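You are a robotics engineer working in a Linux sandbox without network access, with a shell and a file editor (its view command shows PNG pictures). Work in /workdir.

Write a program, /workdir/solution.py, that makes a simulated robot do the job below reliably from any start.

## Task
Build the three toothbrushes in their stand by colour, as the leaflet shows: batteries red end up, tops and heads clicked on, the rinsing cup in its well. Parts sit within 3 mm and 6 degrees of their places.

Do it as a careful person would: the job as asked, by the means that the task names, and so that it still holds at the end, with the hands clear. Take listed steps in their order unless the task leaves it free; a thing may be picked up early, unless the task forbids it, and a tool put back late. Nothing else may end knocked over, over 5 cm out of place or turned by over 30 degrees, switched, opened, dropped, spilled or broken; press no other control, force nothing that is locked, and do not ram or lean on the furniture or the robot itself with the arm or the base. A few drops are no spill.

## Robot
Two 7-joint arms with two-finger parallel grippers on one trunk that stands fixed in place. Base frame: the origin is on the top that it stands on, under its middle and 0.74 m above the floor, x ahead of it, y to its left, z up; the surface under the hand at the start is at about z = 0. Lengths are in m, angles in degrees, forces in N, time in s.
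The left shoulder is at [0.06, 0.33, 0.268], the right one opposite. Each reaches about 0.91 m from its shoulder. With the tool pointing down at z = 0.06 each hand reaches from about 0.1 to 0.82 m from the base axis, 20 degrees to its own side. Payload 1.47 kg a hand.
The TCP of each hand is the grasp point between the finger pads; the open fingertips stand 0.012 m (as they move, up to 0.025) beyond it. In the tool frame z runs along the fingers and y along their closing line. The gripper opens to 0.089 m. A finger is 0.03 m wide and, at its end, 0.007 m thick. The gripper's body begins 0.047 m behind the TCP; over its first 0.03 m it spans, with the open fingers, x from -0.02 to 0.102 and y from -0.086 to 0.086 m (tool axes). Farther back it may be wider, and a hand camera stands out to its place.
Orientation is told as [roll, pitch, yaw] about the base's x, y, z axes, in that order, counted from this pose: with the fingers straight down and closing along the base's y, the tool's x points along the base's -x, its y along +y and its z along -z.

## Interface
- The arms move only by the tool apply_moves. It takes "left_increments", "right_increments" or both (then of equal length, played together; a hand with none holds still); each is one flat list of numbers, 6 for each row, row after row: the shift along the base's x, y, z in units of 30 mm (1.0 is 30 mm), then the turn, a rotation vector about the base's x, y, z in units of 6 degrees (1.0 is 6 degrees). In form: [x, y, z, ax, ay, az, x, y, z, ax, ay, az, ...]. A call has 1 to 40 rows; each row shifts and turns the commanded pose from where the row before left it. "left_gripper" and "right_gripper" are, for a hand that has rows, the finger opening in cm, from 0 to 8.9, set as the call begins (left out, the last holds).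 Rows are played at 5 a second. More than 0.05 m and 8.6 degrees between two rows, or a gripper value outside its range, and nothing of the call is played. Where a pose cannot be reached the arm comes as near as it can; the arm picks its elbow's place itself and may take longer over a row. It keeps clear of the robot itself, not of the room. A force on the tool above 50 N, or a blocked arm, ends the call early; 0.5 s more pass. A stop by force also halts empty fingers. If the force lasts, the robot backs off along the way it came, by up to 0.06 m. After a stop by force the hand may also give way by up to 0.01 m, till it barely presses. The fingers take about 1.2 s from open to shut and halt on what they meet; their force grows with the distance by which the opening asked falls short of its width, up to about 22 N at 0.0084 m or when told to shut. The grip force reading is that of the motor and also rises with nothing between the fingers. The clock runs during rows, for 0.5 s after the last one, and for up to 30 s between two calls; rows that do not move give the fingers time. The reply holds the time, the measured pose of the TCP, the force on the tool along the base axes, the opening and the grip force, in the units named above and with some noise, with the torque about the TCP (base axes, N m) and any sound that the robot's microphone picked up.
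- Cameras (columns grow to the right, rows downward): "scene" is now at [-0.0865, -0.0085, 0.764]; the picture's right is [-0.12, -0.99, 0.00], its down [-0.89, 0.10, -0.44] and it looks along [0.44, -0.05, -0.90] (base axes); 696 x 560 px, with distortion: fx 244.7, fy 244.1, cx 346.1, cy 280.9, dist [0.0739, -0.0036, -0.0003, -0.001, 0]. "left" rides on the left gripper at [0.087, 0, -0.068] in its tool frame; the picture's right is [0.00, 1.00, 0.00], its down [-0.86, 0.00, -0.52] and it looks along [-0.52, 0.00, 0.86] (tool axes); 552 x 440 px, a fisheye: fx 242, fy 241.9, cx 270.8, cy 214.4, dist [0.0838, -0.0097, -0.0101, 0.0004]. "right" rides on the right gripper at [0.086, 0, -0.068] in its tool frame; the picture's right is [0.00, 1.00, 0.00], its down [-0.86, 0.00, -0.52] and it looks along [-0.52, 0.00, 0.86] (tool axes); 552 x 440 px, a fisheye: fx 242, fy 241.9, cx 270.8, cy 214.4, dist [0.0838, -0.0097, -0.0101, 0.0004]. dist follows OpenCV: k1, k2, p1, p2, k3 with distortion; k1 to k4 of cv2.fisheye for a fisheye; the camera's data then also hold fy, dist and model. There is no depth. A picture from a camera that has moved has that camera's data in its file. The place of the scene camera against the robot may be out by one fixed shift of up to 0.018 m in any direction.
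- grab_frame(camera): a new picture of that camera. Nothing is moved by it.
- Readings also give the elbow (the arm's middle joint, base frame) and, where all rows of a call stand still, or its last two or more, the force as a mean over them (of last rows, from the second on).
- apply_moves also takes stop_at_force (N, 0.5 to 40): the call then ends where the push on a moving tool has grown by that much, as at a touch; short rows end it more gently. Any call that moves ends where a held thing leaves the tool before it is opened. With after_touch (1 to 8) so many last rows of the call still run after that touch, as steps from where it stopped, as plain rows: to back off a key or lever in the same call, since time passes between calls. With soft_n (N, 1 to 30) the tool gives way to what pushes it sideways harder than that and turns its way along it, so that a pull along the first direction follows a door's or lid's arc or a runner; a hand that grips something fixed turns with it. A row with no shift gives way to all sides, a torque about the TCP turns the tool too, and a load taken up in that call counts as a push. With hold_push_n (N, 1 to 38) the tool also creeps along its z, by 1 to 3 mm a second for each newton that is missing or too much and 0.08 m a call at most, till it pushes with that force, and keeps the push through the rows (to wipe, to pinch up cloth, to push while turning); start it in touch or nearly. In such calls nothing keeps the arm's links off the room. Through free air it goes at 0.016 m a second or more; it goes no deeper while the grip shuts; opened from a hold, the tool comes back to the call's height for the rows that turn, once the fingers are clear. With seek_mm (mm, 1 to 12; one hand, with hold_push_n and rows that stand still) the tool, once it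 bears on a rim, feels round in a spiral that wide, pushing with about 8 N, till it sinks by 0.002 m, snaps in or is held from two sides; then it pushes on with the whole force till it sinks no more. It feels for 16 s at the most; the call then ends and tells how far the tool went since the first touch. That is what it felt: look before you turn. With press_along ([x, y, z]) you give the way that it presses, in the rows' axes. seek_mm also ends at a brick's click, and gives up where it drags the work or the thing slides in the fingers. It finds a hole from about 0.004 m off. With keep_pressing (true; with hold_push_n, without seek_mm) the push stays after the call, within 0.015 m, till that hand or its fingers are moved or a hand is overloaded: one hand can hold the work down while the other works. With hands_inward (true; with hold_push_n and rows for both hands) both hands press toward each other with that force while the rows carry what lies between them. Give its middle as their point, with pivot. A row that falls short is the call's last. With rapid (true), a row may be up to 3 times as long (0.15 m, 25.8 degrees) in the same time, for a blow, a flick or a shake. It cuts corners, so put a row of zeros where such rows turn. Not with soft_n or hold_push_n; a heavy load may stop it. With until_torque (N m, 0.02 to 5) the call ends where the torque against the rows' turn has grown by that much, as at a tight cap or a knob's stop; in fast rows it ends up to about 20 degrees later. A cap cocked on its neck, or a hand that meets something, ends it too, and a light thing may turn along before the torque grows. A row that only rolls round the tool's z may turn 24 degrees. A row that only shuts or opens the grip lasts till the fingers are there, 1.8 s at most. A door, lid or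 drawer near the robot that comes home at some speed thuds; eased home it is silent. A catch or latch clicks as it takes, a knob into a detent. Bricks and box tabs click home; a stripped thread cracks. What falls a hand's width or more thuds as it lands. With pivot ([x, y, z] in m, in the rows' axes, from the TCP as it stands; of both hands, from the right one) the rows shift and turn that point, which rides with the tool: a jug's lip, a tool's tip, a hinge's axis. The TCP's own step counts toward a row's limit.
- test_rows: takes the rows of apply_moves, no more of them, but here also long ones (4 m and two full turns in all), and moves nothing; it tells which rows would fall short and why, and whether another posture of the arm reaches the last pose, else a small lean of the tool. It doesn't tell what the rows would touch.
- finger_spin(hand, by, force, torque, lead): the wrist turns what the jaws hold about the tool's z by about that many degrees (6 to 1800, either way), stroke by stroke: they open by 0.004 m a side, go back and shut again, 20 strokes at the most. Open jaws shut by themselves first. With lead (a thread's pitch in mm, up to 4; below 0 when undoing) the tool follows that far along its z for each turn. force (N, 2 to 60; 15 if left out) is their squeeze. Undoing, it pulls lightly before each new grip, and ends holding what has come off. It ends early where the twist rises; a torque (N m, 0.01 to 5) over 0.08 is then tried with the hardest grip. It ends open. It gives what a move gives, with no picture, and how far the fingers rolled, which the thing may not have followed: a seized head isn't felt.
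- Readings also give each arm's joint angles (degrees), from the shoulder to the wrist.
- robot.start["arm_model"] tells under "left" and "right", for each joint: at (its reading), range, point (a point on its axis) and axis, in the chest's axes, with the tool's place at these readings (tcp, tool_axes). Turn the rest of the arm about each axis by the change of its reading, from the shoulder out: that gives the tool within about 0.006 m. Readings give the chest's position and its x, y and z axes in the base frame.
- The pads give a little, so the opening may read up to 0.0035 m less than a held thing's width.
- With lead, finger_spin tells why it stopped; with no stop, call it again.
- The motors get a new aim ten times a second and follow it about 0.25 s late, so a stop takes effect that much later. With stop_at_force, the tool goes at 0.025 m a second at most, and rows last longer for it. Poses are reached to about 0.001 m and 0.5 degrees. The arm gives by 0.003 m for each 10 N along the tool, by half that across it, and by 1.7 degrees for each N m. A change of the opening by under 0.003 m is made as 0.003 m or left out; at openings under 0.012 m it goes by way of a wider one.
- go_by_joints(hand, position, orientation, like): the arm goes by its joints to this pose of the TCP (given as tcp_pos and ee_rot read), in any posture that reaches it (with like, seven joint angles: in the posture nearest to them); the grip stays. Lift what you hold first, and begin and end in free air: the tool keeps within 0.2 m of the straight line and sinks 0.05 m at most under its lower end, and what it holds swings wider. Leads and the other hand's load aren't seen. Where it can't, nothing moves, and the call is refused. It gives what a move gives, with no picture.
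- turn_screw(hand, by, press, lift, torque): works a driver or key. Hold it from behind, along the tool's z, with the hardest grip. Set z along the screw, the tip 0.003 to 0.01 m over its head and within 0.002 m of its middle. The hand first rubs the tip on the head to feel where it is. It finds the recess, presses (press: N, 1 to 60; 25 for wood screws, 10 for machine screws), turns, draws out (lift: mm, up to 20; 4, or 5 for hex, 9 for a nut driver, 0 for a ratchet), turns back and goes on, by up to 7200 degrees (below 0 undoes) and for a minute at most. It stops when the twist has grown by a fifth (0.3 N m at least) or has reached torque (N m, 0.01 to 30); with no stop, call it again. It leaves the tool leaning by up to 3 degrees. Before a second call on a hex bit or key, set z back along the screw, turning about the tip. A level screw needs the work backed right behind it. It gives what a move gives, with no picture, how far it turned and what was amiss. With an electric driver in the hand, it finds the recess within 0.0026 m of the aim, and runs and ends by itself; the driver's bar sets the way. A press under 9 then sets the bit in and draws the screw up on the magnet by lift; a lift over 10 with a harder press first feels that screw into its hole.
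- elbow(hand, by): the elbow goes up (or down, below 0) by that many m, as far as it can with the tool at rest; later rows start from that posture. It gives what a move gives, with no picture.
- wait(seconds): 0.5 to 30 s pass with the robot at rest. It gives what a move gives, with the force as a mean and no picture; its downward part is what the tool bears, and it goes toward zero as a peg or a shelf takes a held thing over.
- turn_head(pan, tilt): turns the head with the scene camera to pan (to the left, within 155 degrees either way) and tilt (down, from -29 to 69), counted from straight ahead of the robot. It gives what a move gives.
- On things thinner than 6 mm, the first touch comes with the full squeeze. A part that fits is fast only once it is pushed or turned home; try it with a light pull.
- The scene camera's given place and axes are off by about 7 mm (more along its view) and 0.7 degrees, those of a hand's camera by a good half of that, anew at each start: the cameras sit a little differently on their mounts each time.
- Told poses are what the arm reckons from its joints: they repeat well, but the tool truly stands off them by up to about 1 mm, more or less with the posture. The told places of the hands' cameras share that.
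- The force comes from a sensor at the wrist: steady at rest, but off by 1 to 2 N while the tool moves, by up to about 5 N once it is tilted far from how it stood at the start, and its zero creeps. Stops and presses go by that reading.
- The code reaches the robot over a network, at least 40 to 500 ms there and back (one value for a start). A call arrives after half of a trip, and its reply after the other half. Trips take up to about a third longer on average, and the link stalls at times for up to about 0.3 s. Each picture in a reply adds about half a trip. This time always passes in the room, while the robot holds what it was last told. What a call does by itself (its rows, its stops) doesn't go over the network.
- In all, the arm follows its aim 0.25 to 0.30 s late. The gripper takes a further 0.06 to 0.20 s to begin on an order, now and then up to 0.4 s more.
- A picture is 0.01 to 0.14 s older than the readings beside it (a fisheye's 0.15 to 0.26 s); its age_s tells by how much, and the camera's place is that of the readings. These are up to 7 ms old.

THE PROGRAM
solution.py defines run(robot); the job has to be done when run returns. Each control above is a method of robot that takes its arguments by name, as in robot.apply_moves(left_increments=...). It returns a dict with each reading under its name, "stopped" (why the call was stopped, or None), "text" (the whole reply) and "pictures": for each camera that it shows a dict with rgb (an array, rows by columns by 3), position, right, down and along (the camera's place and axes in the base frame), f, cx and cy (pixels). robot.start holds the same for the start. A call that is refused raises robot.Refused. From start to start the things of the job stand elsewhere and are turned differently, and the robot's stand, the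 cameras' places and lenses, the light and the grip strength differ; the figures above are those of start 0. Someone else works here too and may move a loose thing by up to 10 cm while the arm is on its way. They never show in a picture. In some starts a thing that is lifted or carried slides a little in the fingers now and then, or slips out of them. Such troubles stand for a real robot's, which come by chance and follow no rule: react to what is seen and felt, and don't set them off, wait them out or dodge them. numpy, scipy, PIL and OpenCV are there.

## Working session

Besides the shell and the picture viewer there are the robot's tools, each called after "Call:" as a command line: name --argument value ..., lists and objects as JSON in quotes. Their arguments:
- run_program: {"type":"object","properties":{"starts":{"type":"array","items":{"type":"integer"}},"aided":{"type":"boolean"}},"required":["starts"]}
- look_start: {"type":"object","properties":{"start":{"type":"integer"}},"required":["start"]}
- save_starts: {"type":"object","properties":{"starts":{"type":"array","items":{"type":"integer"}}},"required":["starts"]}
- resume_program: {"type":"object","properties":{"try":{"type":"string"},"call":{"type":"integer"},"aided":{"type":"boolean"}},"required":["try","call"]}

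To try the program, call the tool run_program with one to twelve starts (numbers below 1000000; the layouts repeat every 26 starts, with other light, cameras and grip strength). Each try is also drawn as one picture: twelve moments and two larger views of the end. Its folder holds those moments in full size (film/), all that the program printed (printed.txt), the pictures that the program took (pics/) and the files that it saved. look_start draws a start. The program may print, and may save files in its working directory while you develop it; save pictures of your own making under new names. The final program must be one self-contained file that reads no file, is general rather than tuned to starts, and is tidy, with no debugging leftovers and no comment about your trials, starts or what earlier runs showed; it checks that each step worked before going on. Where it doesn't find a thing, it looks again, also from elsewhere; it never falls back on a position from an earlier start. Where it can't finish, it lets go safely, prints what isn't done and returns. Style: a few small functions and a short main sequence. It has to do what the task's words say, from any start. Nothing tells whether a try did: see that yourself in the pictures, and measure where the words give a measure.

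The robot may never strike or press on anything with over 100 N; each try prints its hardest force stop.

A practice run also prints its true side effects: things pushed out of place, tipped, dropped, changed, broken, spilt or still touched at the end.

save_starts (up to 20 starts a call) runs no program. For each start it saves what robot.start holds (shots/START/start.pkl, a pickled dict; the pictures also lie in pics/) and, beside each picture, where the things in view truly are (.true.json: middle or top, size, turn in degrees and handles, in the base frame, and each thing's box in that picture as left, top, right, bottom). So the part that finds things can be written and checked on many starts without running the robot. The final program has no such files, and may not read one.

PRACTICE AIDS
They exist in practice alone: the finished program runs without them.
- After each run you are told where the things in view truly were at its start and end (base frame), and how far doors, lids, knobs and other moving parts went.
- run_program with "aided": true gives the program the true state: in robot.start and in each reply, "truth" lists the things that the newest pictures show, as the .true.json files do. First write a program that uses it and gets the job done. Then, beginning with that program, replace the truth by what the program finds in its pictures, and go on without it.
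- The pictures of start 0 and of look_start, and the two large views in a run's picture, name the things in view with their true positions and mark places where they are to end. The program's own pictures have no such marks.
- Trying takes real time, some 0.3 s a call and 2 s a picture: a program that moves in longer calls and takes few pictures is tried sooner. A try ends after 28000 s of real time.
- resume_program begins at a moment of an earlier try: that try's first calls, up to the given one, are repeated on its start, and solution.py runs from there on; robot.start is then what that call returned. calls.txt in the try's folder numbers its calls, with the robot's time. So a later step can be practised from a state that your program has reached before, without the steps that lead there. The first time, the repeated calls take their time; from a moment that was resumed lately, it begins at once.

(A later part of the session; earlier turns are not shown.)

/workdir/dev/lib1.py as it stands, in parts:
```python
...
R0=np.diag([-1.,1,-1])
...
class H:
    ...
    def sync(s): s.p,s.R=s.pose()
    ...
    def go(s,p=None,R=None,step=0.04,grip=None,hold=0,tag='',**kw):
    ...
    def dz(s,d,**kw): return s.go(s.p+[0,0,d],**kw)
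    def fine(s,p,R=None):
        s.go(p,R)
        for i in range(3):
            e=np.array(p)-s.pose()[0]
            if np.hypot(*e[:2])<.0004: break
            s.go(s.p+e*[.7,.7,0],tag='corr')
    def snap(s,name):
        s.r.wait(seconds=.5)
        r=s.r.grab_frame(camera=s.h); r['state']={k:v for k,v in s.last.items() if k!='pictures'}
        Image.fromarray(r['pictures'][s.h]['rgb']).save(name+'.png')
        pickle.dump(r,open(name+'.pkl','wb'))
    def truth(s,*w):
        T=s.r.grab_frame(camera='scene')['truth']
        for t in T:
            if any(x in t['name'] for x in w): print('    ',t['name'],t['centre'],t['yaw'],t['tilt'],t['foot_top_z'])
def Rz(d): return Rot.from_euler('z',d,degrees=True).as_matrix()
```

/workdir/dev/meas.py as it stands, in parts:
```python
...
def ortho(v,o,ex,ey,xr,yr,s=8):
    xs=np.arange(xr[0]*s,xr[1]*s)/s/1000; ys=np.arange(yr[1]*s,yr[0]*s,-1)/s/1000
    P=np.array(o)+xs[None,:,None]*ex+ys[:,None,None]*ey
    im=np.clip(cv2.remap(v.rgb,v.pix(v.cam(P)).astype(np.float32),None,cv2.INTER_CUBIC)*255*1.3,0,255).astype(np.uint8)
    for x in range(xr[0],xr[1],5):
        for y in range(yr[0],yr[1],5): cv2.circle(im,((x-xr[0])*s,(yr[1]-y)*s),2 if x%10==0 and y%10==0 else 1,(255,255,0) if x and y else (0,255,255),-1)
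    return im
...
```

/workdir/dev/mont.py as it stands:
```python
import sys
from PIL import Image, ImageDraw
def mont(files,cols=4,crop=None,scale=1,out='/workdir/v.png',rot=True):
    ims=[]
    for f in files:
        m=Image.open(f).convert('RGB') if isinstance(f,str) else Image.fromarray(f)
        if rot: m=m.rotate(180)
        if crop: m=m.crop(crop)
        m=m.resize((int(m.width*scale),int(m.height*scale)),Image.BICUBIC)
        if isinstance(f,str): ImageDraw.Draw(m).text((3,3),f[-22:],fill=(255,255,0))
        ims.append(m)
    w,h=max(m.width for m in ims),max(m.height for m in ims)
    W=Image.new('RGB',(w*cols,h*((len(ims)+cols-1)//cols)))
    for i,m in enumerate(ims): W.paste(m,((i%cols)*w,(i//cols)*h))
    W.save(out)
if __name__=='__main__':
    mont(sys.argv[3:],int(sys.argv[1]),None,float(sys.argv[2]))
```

View /workdir/v.png

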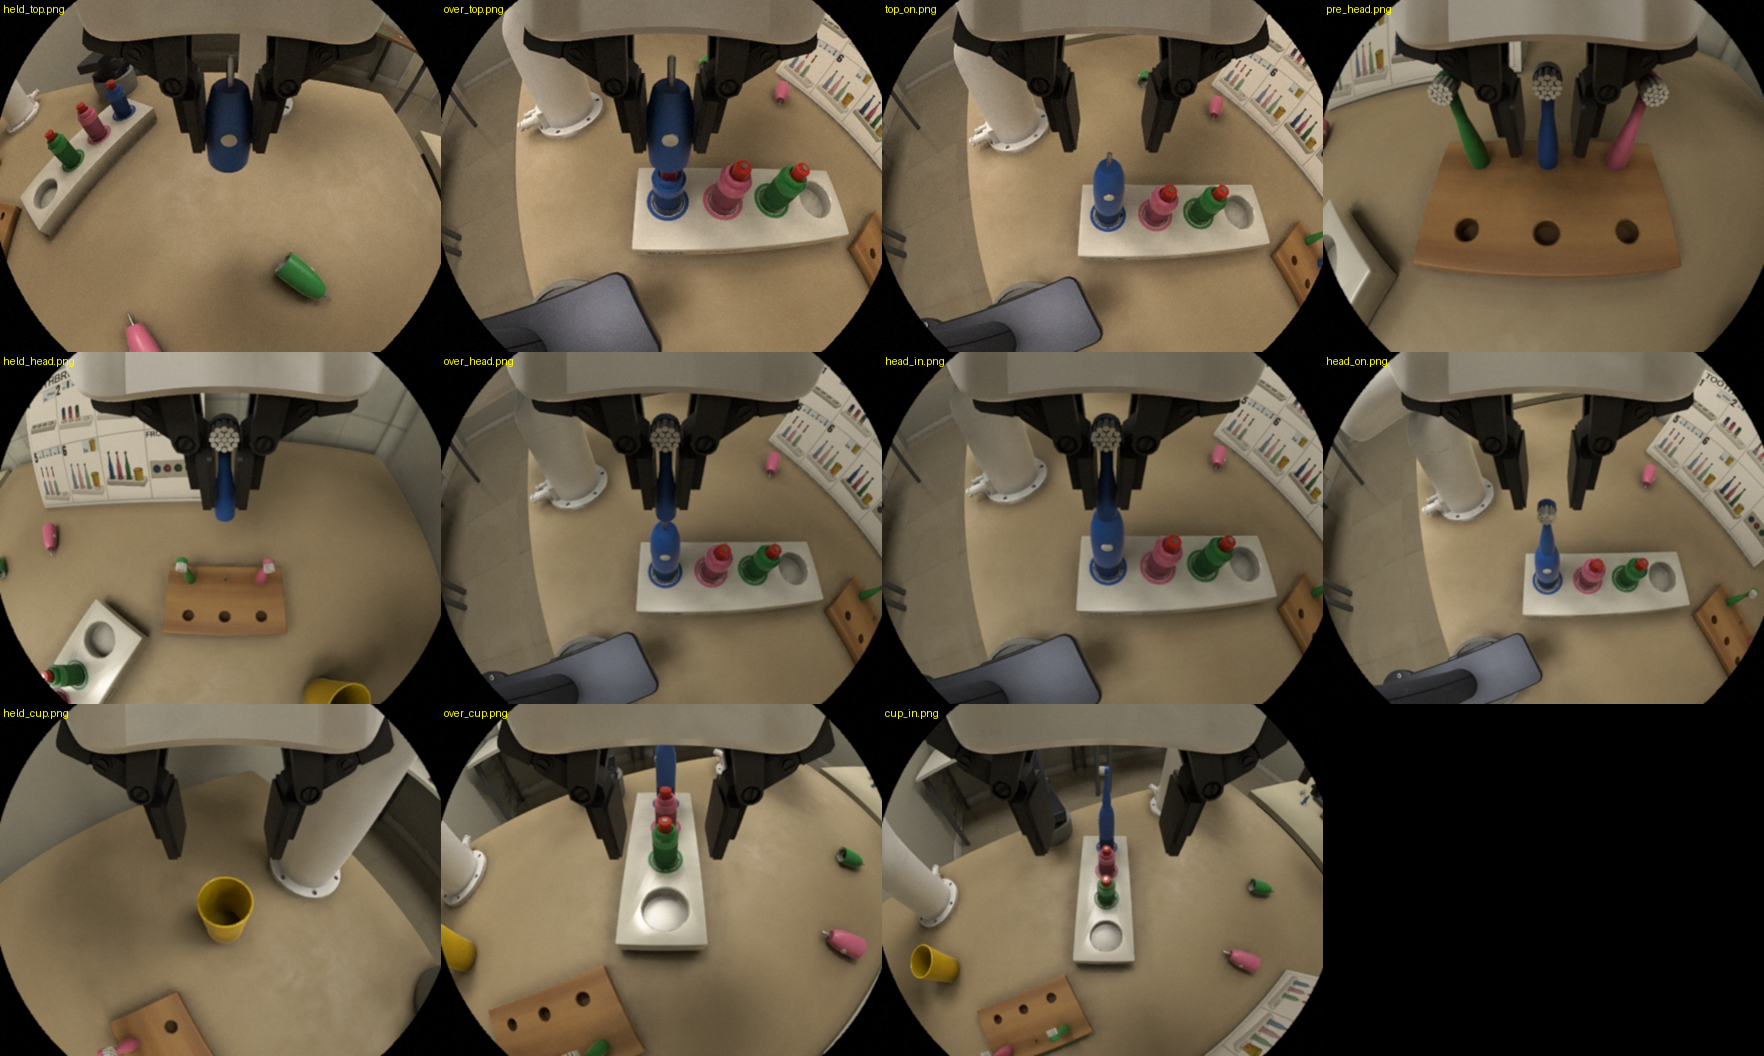

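```bash
cd /workdir; grep -E "^ *(32[0-9]|33[0-3])" runs/008_start0/printed.txt | cut -c1-130; grep -E " 36[0-9]\.| 37[0-9]\." runs/008_start0/calls.txt;  cat dev/lib1.py > solution.py; cat >> solution.py <<'E'
def tool(yaw,pitch=0): return Rz(yaw)@Rot.from_euler('y',pitch,degrees=True).as_matrix()@R0
def odd(r): print('   TXT',[l for l in r['text'].split('\n') if not l.startswith(('left_','right_','chest','head','t:','left joints'))])
def run(robot):
    L,R=H(robot,'left'),H(robot,'right')
    S=Rz(-27.7)
    odd(robot.start)
    odd(R.go(grip=2.6,hold=3)); odd(R.dz(.07)); R.sync()
    odd(R.go([.3,-.1,.25],tool(0))); g=[.2316,-.31]
    odd(R.go([*g,.2],tool(-120),grip=7.5)); print(robot.test_rows(right_increments=[0,0,-4,0,0,0])['text']); odd(R.go([*g,.078])); R.sync(); R.dz(.1)
    odd(R.go([*g,.18],tool(-173,-20),grip=7.5)); d=tool(-173,-20)[:,2]
    odd(R.go(np.r_[g,.068]-d*.008)); R.snap('pre_cup')
    R.go(grip=5.3,hold=5,tag='shut'); R.dz(.08); R.snap('held_cup'); R.truth('cup')
    w=np.array([.217,.039,0])+S[:,0]*.0935; d=tool(-207.7,-20)[:,2]
    R.go(w+[0,0,.16]-d*.008,tool(-207.7,-20)); R.fine(w+[0,0,.11]-d*.008); R.snap('over_cup')
    odd(R.dz(-.04,step=.004,stop_at_force=3,tag='down')); R.truth('cup')
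    R.go(grip=7,hold=3); R.dz(.15); R.truth('cup','blue'); R.snap('cup_in')
    R.go([.3,-.2,.25],tool(-180,0)); R.go([.22,-.1,.12],tool(-210,-40)); R.snap('pole')
    R.go([.45,-.22,.14],tool(-90,0)); R.go([.58,-.2,.15],tool(-90,30)); R.go([.58,-.2,.15],tool(-20,30)); R.go([.58,-.25,.2],tool(70,-20));R.snap('leafside')
E
cd dev; cat > st.py <<'E'
from meas import *
S=Rz(-27.7); o=np.array([.217,.039,.03])
mont([ortho(L(n,h,r),o,S[:,0],S[:,1],(-150,150),(-60,60),5) for n,h,r in(('cal01','left','005'),('cup_in','right','008'),('cal16','right','005'))],1,rot=False)
E
python3 st.py
```

```text
 322.6 go [0.1333, 0.0806, 0.1215] [0.3, 0.5, 62.4] F [0.0, 0.1, 0.1] o 0.0416 0.2 elb 0.513  
 323.9 go [0.1333, 0.0834, 0.1903] [-0.1, -0.1, 62.4] F [0.2, 0.5, -0.2] o 0.0416 0.1 elb 0.4909  
 328.3 go [0.2993, 0.3033, 0.2091] [-0.1, 0.3, 62.3] F [-0.1, 0.8, -0.1] o 0.0416 0.1 elb 0.3419  
 330.4 go [0.2989, 0.5034, 0.2386] [-0.2, 0.2, 62.3] F [0.2, 0.1, 0.1] o 0.0416 0.0 elb 0.279  
 332.4 go [0.4021, -0.1758, 0.1296] [-0.1, -0.1, 1.0] F [-0.2, 0.1, -0.1] o 0.0304 0.0 elb 0.4088  
 333.6 go [0.4021, -0.1762, 0.0618] [0.0, -0.1, 1.1] F [-0.3, -0.3, -0.2] o 0.0304 0.1 elb 0.3968  
226 360.1 s grab_frame
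227 362.4 s apply_moves
228 362.7 s grab_frame
229 365.1 s apply_moves
230 365.3 s grab_frame
231 367.7 s apply_moves
232 367.9 s grab_frame
233 369.3 s wait
234 369.6 s grab_frame
235 372.8 s apply_moves
236 374.2 s apply_moves
237 374.5 s grab_frame
238 375.9 s wait
239 376.1 s grab_frame
240 378.8 s apply_moves
```

View /workdir/v.png

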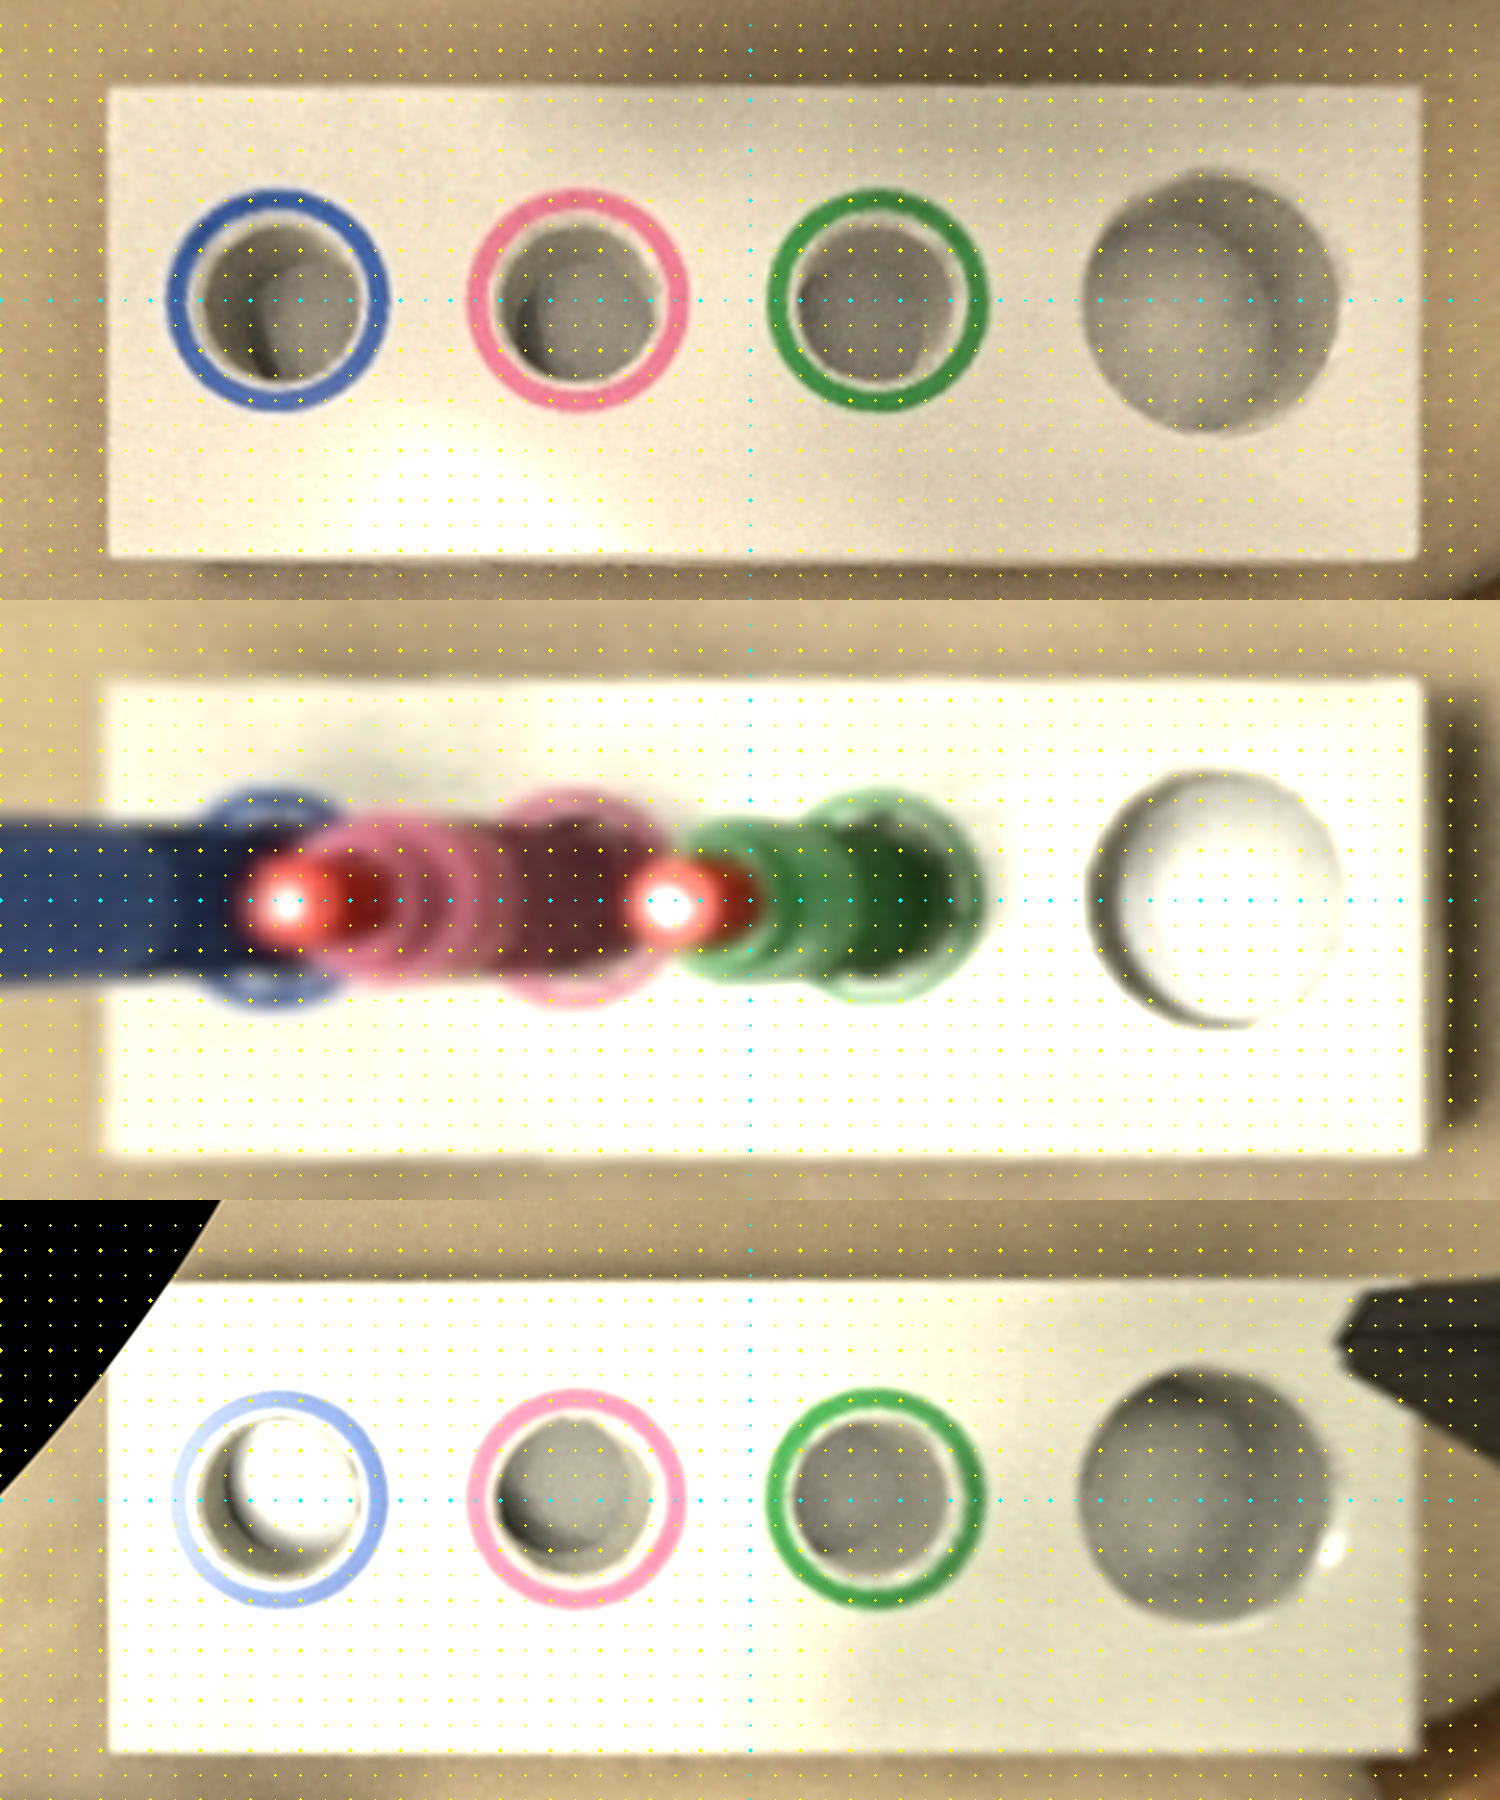

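```bash
cd /workdir; sed -i "s/S\[:,0\]\*.0935/S[:,0]*.092/; /R.go(\[.45,-.22,.14\]/d" solution.py
```

```text
(no output)
```

Call:
resume_program --try "runs/008_start0" --call 231 --aided true

```text
start 0: the program ran to its end; ended at 414 s after 31 calls; force stops 0; side effects: none; picture: runs/009_start0/film.png
truly, at the start (base frame, m): toothbrush stand middle [0.217, 0.034, 0.015], turned -28.0 degrees; rinsing cup middle [0.231, -0.31, 0.041], turned 156.0 degrees; blue brush grip middle [0.46, 0.051, 0.037], turned 73.0 degrees; battery middle [0.287, -0.246, 0.025], turned -157.0 degrees; pink brush grip middle [0.343, 0.182, 0.037], turned 94.0 degrees; battery middle [0.354, -0.301, 0.025], turned 146.0 degrees; green brush grip middle [0.393, 0.086, 0.037], turned 117.0 degrees; battery middle [0.543, -0.172, 0.025], turned 138.0 degrees; blue motor top middle [0.285, 0.333, 0.014], turned -86.0 degrees; blue brush head middle [0.4, -0.176, 0.054], turned -89.0 degrees; pink motor top middle [0.457, 0.188, 0.014], turned -146.0 degrees; pink brush head middle [0.4, -0.226, 0.054], turned -89.0 degrees; green motor top middle [0.382, 0.363, 0.014], turned 50.0 degrees; green brush head middle [0.399, -0.126, 0.054], turned -89.0 degrees; parts block middle [0.373, -0.177, 0.016], turned -89.0 degrees; leaflet middle [0.653, 0.074, 0.133], turned -89.0 degrees
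truly, at the end (base frame, m): toothbrush stand middle [0.217, 0.034, 0.015], turned -28.0 degrees; rinsing cup middle [0.298, -0.005, 0.051], turned 121.0 degrees; blue brush grip middle [0.132, 0.083, 0.047], turned 75.0 degrees; pink brush grip middle [0.186, 0.055, 0.047], turned 95.0 degrees; battery middle [0.186, 0.054, 0.071], turned 145.0 degrees; green brush grip middle [0.239, 0.026, 0.047], turned 124.0 degrees; battery middle [0.239, 0.026, 0.071], turned 144.0 degrees; blue motor top middle [0.132, 0.083, 0.113], turned -28.0 degrees; blue brush head middle [0.131, 0.081, 0.171], turned -28.0 degrees; pink motor top middle [0.457, 0.188, 0.014], turned -146.0 degrees; green motor top middle [0.382, 0.363, 0.014], turned 50.0 degrees; parts block middle [0.373, -0.177, 0.016], turned -89.0 degrees
would meet the robot's body; short by 0.03 m and 0.0 degrees; another posture of the arm reaches the last pose)
 380.6 go [0.2313, -0.3102, 0.1085] [-0.1, -0.1, -120.2] F [-0.3, 0.2, -0.1] o 0.0744 0.0 elb 0.4261  
   TXT ["right hand out of reach, approached as far as the arm can: row 4 (row 4: the arm would meet the robot's body; short by 0.031 m and 0.0 degrees)", "right joints allow a turn about the tool's z of: [210.0, 0.0]"]
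 382.0 go [0.2314, -0.3102, 0.208] [0.0, 0.1, -120.3] F [0.1, 0.0, -0.2] o 0.0744 0.1 elb 0.3921  
 384.4 go [0.2316, -0.31, 0.1799] [0.2, -19.7, -173.1] F [0.0, -0.1, -0.2] o 0.0744 0.1 elb 0.4969  
   TXT ["right joints allow a turn about the tool's z of: [170.0, -90.0]"]
 385.8 go [0.2341, -0.3101, 0.0751] [0.0, -20.3, -172.9] F [0.4, -0.2, -0.3] o 0.0744 0.1 elb 0.5358  
   TXT ["right joints allow a turn about the tool's z of: [170.0, -230.0]"]
 390.0 shut [0.2344, -0.3101, 0.0755] [-0.1, -20.0, -172.9] F [0.5, -0.2, 0.6] o 0.0568 8.1 elb 0.5361  
 391.4 go [0.2341, -0.3104, 0.1555] [0.0, -20.0, -172.9] F [0.0, 0.2, -0.7] o 0.0568 8.2 elb 0.5052  
     rinsing cup [0.231, -0.311, 0.121] 156.0 0 [0.08, 0.162]
 396.2 go [0.3002, -0.0042, 0.167] [0.3, -19.9, 152.5] F [0.3, 0.2, -0.4] o 0.0568 7.8 elb 0.563  
 397.4 go [0.3012, -0.0048, 0.1173] [0.2, -20.0, 152.2] F [0.2, 0.6, -0.4] o 0.0568 8.1 elb 0.5591  
 401.9 down [0.3007, -0.005, 0.0853] [0.2, -19.9, 152.2] F [0.9, -0.3, -0.7] o 0.0568 7.7 elb 0.5531 stopped in row 10 (right hand): the force on the tool changed by as much as 
   TXT ["right joints allow a turn about the tool's z of: [140.0, -220.0]", "stopped in row 10 (right hand): the force on the tool changed by as much as was asked; the commanded pose now lies on the row's line, as far along as the tool got"]
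     rinsing cup [0.298, -0.004, 0.052] 121.0 1 [0.01, 0.094]
 404.3 go [0.3007, -0.0049, 0.0853] [0.3, -19.9, 152.2] F [0.3, -0.2, -0.6] o 0.0701 0.0 elb 0.5531  
 405.9 go [0.3004, -0.0048, 0.2356] [0.2, -19.8, 152.3] F [-0.1, 0.1, -0.1] o 0.0701 0.0 elb 0.564  
     rinsing cup [0.298, -0.005, 0.051] 121.0 0 [0.01, 0.092]
     blue brush grip [0.132, 0.083, 0.047] 75.0 0 [0.01, 0.084]
     blue motor top [0.132, 0.083, 0.113] -28.0 0 [0.076, 0.15]
     blue brush head [0.131, 0.081, 0.171] -28.0 0 [0.134, 0.207]
 410.0 go [0.3, -0.2003, 0.2497] [-0.3, -0.2, 180.0] F [-0.4, -0.3, -0.6] o 0.0701 0.0 elb 0.4988  
 412.2 go [0.2202, -0.1006, 0.1199] [0.0, -40.0, 149.8] F [0.4, 0.0, -0.7] o 0.0701 0.1 elb 0.5539
```

```bash
cd /workdir/runs/009*; head -16 printed.txt | cut -c1-330; python3 ../../dev/mont.py 3 0.9 pre_cup.png held_cup.png over_cup.png cup_in.png pole.png $(ls film/* | tail -1)
```

```text
   TXT ["right joints allow a turn about the tool's z of: [330.0, -60.0]"]
 370.5 go [0.1325, 0.0849, 0.178] [0.2, -0.4, 62.4] F [-0.2, 0.1, -0.1] o 0.0259 0.1 elb 0.4809  
   TXT ["right joints allow a turn about the tool's z of: [330.0, -60.0]"]
 371.7 go [0.1321, 0.083, 0.2393] [0.1, 0.0, 62.5] F [-0.3, -0.1, 0.0] o 0.0259 0.1 elb 0.488  
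   TXT ["right joints allow a turn about the tool's z of: [330.0, -60.0]"]
 374.2 go [0.3013, -0.101, 0.249] [-0.1, 0.1, -0.2] F [0.0, 0.1, -0.3] o 0.0259 0.0 elb 0.4488  
   TXT ["right joints allow a turn about the tool's z of: [310.0, -110.0]"]
 378.0 go [0.2318, -0.3107, 0.1998] [0.1, 0.1, -120.5] F [-0.1, 0.1, -0.2] o 0.0744 0.0 elb 0.352  
   TXT ["right joints allow a turn about the tool's z of: [220.0, -20.0]"]
right hand would fall short: row 1 (row 1: the arm would meet the robot's body; short by 0.03 m and 0.0 degrees; another posture of the arm reaches the last pose)
 380.6 go [0.2313, -0.3102, 0.1085] [-0.1, -0.1, -120.2] F [-0.3, 0.2, -0.1] o 0.0744 0.0 elb 0.4261  
   TXT ["right hand out of reach, approached as far as the arm can: row 4 (row 4: the arm would meet the robot's body; short by 0.031 m and 0.0 degrees)", "right joints allow a turn about the tool's z of: [210.0, 0.0]"]
 382.0 go [0.2314, -0.3102, 0.208] [0.0, 0.1, -120.3] F [0.1, 0.0, -0.2] o 0.0744 0.1 elb 0.3921  
 384.4 go [0.2316, -0.31, 0.1799] [0.2, -19.7, -173.1] F [0.0, -0.1, -0.2] o 0.0744 0.1 elb 0.4969  
   TXT ["right joints allow a turn about the tool's z of: [170.0, -90.0]"]
 385.8 go [0.2341, -0.3101, 0.0751] [0.0, -20.3, -172.9] F [0.4, -0.2, -0.3] o 0.0744 0.1 elb 0.5358  
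```

View /workdir/v.png

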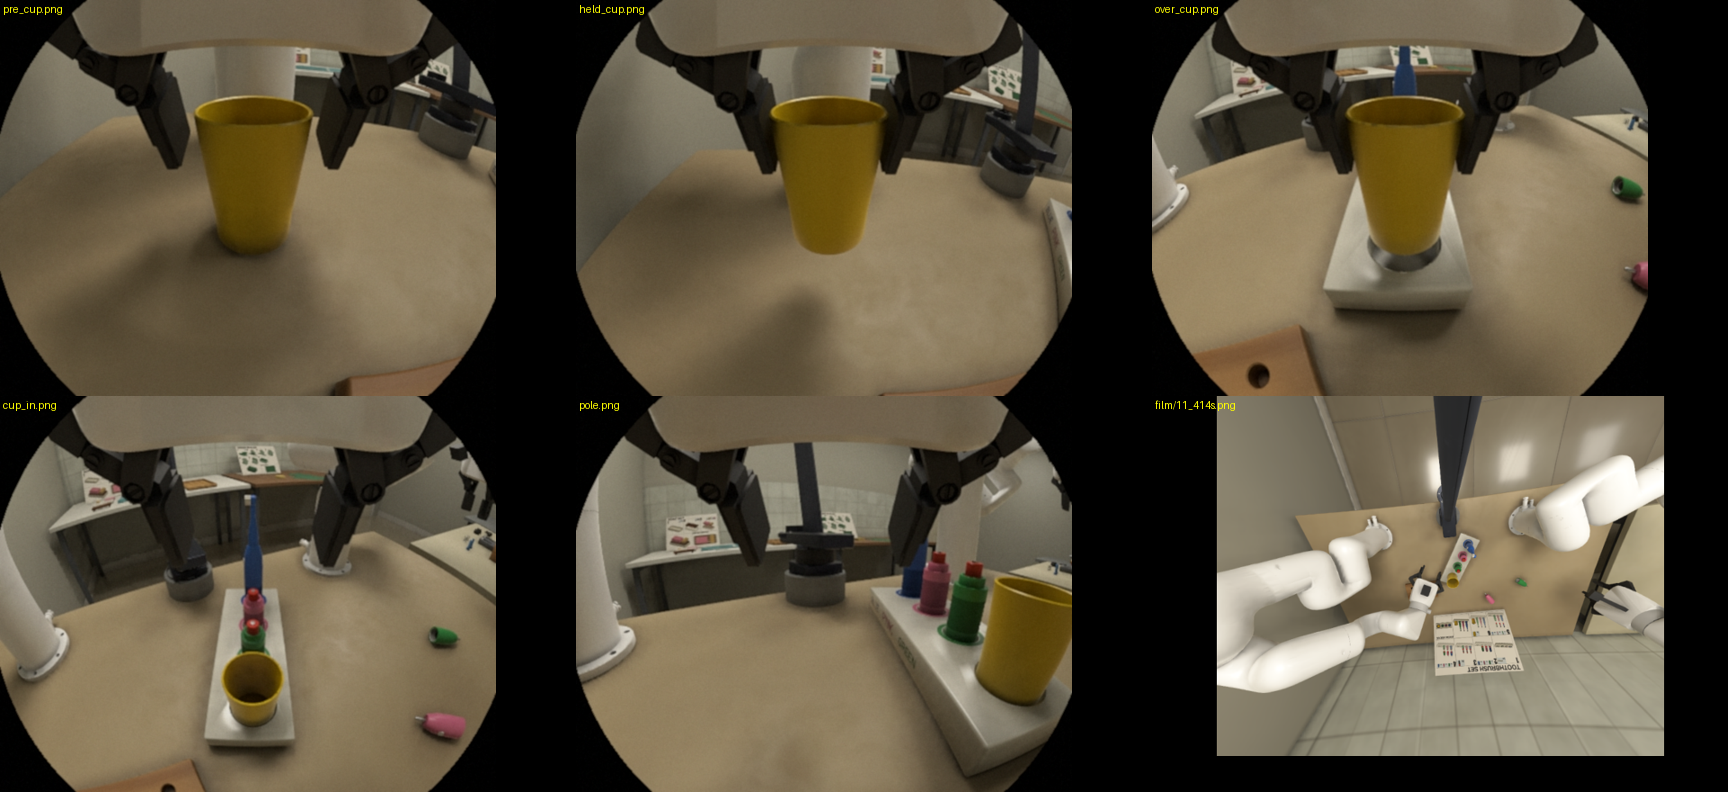

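```bash
cd /workdir && ls -la . dev runs && cat dev/lib1.py && cat dev/vis0.py
```

```text
.:
total 1412
drwxr-xr-x  7 agent agent    4096 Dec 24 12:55 .
drwxr-xr-x 22 root  root     4096 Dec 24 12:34 ..
drwxr-xr-x  2 agent agent    4096 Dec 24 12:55 dev
-rw-r--r--  1 agent agent    1848 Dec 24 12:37 lay.py
-rw-r--r--  1 agent agent   44971 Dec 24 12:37 lay_a.png
-rw-r--r--  1 agent agent   30268 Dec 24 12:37 lay_b.png
drwxr-xr-x  2 agent agent    4096 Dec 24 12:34 pics
drwxr-xr-x  9 agent agent    4096 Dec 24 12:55 runs
drwxr-xr-x 28 agent agent    4096 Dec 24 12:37 shots
-rw-r--r--  1 agent agent    3440 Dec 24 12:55 solution.py
drwxr-xr-x  3 agent agent    4096 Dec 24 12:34 start0
-rw-r--r--  1 agent agent 1327655 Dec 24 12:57 v.png

dev:
total 56
drwxr-xr-x 2 agent agent 4096 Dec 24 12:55 .
drwxr-xr-x 7 agent agent 4096 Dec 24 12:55 ..
-rw-r--r-- 1 agent agent 1830 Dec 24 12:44 cal0.py
-rw-r--r-- 1 agent agent 1659 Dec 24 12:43 col.py
-rw-r--r-- 1 agent agent  806 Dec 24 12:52 hand.py
-rw-r--r-- 1 agent agent 1344 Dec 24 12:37 lib0.py
-rw-r--r-- 1 agent agent 2250 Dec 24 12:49 lib1.py
-rw-r--r-- 1 agent agent  411 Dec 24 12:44 m0.pkl
-rw-r--r-- 1 agent agent 1570 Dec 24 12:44 meas.py
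-rw-r--r-- 1 agent agent  770 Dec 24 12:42 mont.py
-rw-r--r-- 1 agent agent 2825 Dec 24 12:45 prof.py
-rw-r--r-- 1 agent agent  220 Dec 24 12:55 st.py
-rw-r--r-- 1 agent agent 4754 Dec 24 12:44 vis0.py

runs:
total 36
drwxr-xr-x 9 agent agent 4096 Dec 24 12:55 .
drwxr-xr-x 7 agent agent 4096 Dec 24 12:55 ..
drwxr-xr-x 3 agent agent 4096 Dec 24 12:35 002_start1
drwxr-xr-x 4 agent agent 4096 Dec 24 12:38 004_start0
drwxr-xr-x 4 agent agent 4096 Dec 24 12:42 005_start0
drwxr-xr-x 4 agent agent 4096 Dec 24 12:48 006_start0
drwxr-xr-x 4 agent agent 4096 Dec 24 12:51 007_start0
drwxr-xr-x 4 agent agent 4096 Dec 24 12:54 008_start0
drwxr-xr-x 4 agent agent 4096 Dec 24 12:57 009_start0
import numpy as np, cv2, pickle
from scipy.spatial.transform import Rotation as Rot
from PIL import Image
R0=np.diag([-1.,1,-1])
def rpy(r,p,y): return Rot.from_euler('xyz',[r,p,y],degrees=True).as_matrix()@R0
class H:
    def __init__(s,robot,h):
        s.r=robot; s.h=h; s.last=robot.start; s.sync()
    def sync(s): s.p,s.R=s.pose()
    def pose(s): return np.array(s.last[s.h+'_tcp_pos']), rpy(*s.last[s.h+'_ee_rot'])
    def show(s,tag):
        l=s.last;h=s.h
        extra={k:v for k,v in l.items() if not k.startswith(('left','right','chest','head','stopped')) and k not in('text','t','truth','pictures','stopped')}
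        print(f"{l['t']:6.1f}",tag,l[h+'_tcp_pos'],l[h+'_ee_rot'],'F',l[h+'_wrist_force'],'o',l[h+'_opening'],l[h+'_gripper_force'],'elb',l[h+'_elbow'][2],str(l['stopped'])[:75] if l['stopped'] else '',extra or '')
    def go(s,p=None,R=None,step=0.04,grip=None,hold=0,tag='',**kw):
        if R is None: R=s.R
        p=s.p if p is None else np.array(p,float)
        d=p-s.p; w=Rot.from_matrix(R@s.R.T).as_rotvec(degrees=True)
        n=int(max(1,np.ceil(np.linalg.norm(d)/step),np.ceil(np.linalg.norm(w)/8)))
        rows=[float(v) for v in list(np.r_[d/n/0.03,w/n/6])*n]+[0.]*6*hold
        if grip is not None: kw[s.h+'_gripper']=grip
        s.last=s.r.apply_moves(**{s.h+'_increments':rows},**kw)
        s.p,s.R=p,R
        if s.last['stopped'] or 'hold_push_n' in kw: s.sync()
        s.show(tag or 'go')
        return s.last
    def dz(s,d,**kw): return s.go(s.p+[0,0,d],**kw)
    def fine(s,p,R=None):
        s.go(p,R)
        for i in range(3):
            e=np.array(p)-s.pose()[0]
            if np.hypot(*e[:2])<.0004: break
            s.go(s.p+e*[.7,.7,0],tag='corr')
    def snap(s,name):
        s.r.wait(seconds=.5)
        r=s.r.grab_frame(camera=s.h); r['state']={k:v for k,v in s.last.items() if k!='pictures'}
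        Image.fromarray(r['pictures'][s.h]['rgb']).save(name+'.png')
        pickle.dump(r,open(name+'.pkl','wb'))
    def truth(s,*w):
        T=s.r.grab_frame(camera='scene')['truth']
        for t in T:
            if any(x in t['name'] for x in w): print('    ',t['name'],t['centre'],t['yaw'],t['tilt'],t['foot_top_z'])
def Rz(d): return Rot.from_euler('z',d,degrees=True).as_matrix()
import numpy as np, cv2, pickle
from scipy.spatial.transform import Rotation as Rot
from scipy.optimize import least_squares
np.set_printoptions(suppress=True,linewidth=200,precision=4)
HUES={'blue':(195,250,.2),'green':(72,160,.22),'pink':(325,364,.27),'red':(356,378,.58),'yellow':(37,58,.66)}
class View:
    def __init__(s,pic,white=None):
        s.pic=pic; s.told=np.array(pic['position'],float)
        s.axes0=Rot.from_matrix(np.array([pic['right'],pic['down'],pic['along']]).T).as_matrix()
        im=pic['rgb'].astype(np.float32)
        if white is None: white=np.median(im[20:170,150:400].reshape(-1,3),0)
        s.rgb=(im/white*np.array([150,128,95])/255).astype(np.float32)
        s.hsv=cv2.cvtColor(cv2.GaussianBlur(s.rgb,(0,0),.7),cv2.COLOR_RGB2HSV)
        s.mount(np.zeros(6)); s.m={}
    def mount(s,e):
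        s.pos=s.told+s.axes0@e[:3]; s.axes=s.axes0@Rot.from_rotvec(e[3:]).as_matrix()
    def mask(s,c):
        if c not in s.m:
            lo,hi,sat=HUES[c]; h,sa,v=cv2.split(s.hsv)
            s.m[c]=(((h-lo)%360<hi-lo)&(sa>sat)&(sa*v>.03)).astype(np.float32)
        return s.m[c]
    def cam(s,P): return (P-s.pos)@s.axes
    def pix(s,X):
        p=s.pic; r=np.hypot(X[...,0],X[...,1])+1e-12; t=np.arctan2(r,X[...,2]); k=p['dist']; t2=t*t
        g=t*(1+t2*(k[0]+t2*(k[1]+t2*(k[2]+t2*k[3]))))/r
        return np.stack([p['f']*g*X[...,0]+p['cx'],p['fy']*g*X[...,1]+p['cy']],-1)
    def rays(s,uv):
        p=s.pic; d=(np.asarray(uv,float)-[p['cx'],p['cy']])/[p['f'],p['fy']]; r=np.linalg.norm(d,axis=-1)+1e-12
        t=np.linspace(0,1.45,600); k=p['dist']; td=t*(1+k[0]*t**2+k[1]*t**4+k[2]*t**6+k[3]*t**8)
        t=np.interp(r,td,t)
        return np.concatenate([d*(np.sin(t)/r)[...,None],np.cos(t)[...,None]],-1)@s.axes.T
    def on_plane(s,uv,z):
        d=s.rays(uv); return s.pos+d*((z-s.pos[2])/d[...,2])[...,None]
def sample(img,uv):
    return cv2.remap(img,uv.astype(np.float32),None,cv2.INTER_LINEAR)
def lathe(profile,n=48):
    a=np.linspace(0,2*np.pi,n,endpoint=False)
    return np.concatenate([np.c_[r*np.cos(a),r*np.sin(a),np.full(n,z)] for z,r in profile])/1000
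def unit(v): return v/np.linalg.norm(v,axis=-1,keepdims=True)
def outline(view,shape,p,R,gap=2.):
    X=[view.cam(q@R.T+p) for q,_ in shape]
    w=unit(np.concatenate(X).mean(0)); u=unit(np.cross([0.01,1,0],w)); B=np.array([u,np.cross(w,u),w]).T
    flat=lambda x:(x@B)[:,:2]/(x@B)[:,2:]*view.pic['f']
    hulls=[cv2.convexHull(flat(x).astype(np.float32),returnPoints=False)[:,0] for x in X]
    polys=[flat(x)[h] for x,h in zip(X,hulls)]
    P=[];N=[]
    for i,((q,sign),x,h,poly) in enumerate(zip(shape,X,hulls,polys)):
        nx=np.roll(h,-1); L=np.linalg.norm(np.roll(poly,-1,0)-poly,axis=1); cum=np.r_[0,np.cumsum(L)]
        t=np.linspace(0,cum[-1],int(np.clip(cum[-1]/gap,12,120)),endpoint=False); j=np.searchsorted(cum,t,'right')-1; w_=((t-cum[j])/L[j])[:,None]
        pts=q[h[j]]*(1-w_)+q[nx[j]]*w_; xc=x[h[j]]*(1-w_)+x[nx[j]]*w_
        n=-unit(np.cross(x[h[j]],x[nx[j]]))*sign
        keep=np.ones(len(t),bool); out=flat(unit(xc)+n*.5/view.pic['f'])
        for k,o in enumerate(polys):
            if k!=i and sign>0 and shape[k][1]>0:
                e=np.roll(o,-1,0)-o; d=out[:,None]-o
                keep&=((e[:,0]*d[...,1]-e[:,1]*d[...,0])<0).any(1)
        P.append(pts[keep]);N.append(n[keep])
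    return np.concatenate(P),np.concatenate(N)
def edges(view,colour,shape,p,R,reach):
    P,N=outline(view,shape,p,R)
    D=unit(view.cam(P@R.T+p)); f=view.pic['f']
    t=np.arange(-reach-2.5,reach+2.6,.5)
    uv=view.pix(D[:,None]+N[:,None]*t[:,None]/f)
    m=sample(view.mask(colour),uv)>.5; rgb=sample(view.rgb,uv)
    step=m[:,:-1]&~m[:,1:]; mid=(t[1:]+t[:-1])/2
    cost=np.where(step&(abs(mid)<=reach),abs(mid),np.inf); j=cost.argmin(1); ok=np.isfinite(cost.min(1))
    rows=np.arange(len(P))[:,None]; win=np.clip(j[:,None]+np.arange(-4,5),0,len(mid)-1)
    d=np.diff(rgb,axis=1)[rows,win]
    g=np.maximum((d*unit(d.sum(1)+1e-9)[:,None]).sum(2),0)**2+1e-12
    off=(g*mid[win]).sum(1)/g.sum(1)
    return P[ok],unit(N-D*off[:,None]/f)[ok],len(P)
def draw(view,items,scale=3):
    im=cv2.resize(np.clip(view.rgb*255,0,255).astype(np.uint8),None,fx=scale,fy=scale,interpolation=cv2.INTER_CUBIC); U=[]
    for shape,p,R in items:
        P,N=outline(view,shape,p,R); uv=(view.pix(view.cam(P@R.T+p))+.5)*scale-.5; U.append(uv)
        for u in uv: cv2.circle(im,(int(round(u[0])),int(round(u[1]))),1,(255,255,255),-1)
    U=np.concatenate(U); a=np.maximum(U.min(0)-40,0).astype(int); b=(U.max(0)+40).astype(int)
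    return im[a[1]:b[1],a[0]:b[0]]
def load(f,white=None):
    r=pickle.load(open(f,'rb')); return View(list(r['pictures'].values())[0],white)
def Rz(d): return Rot.from_euler('z',d,degrees=True).as_matrix()
```

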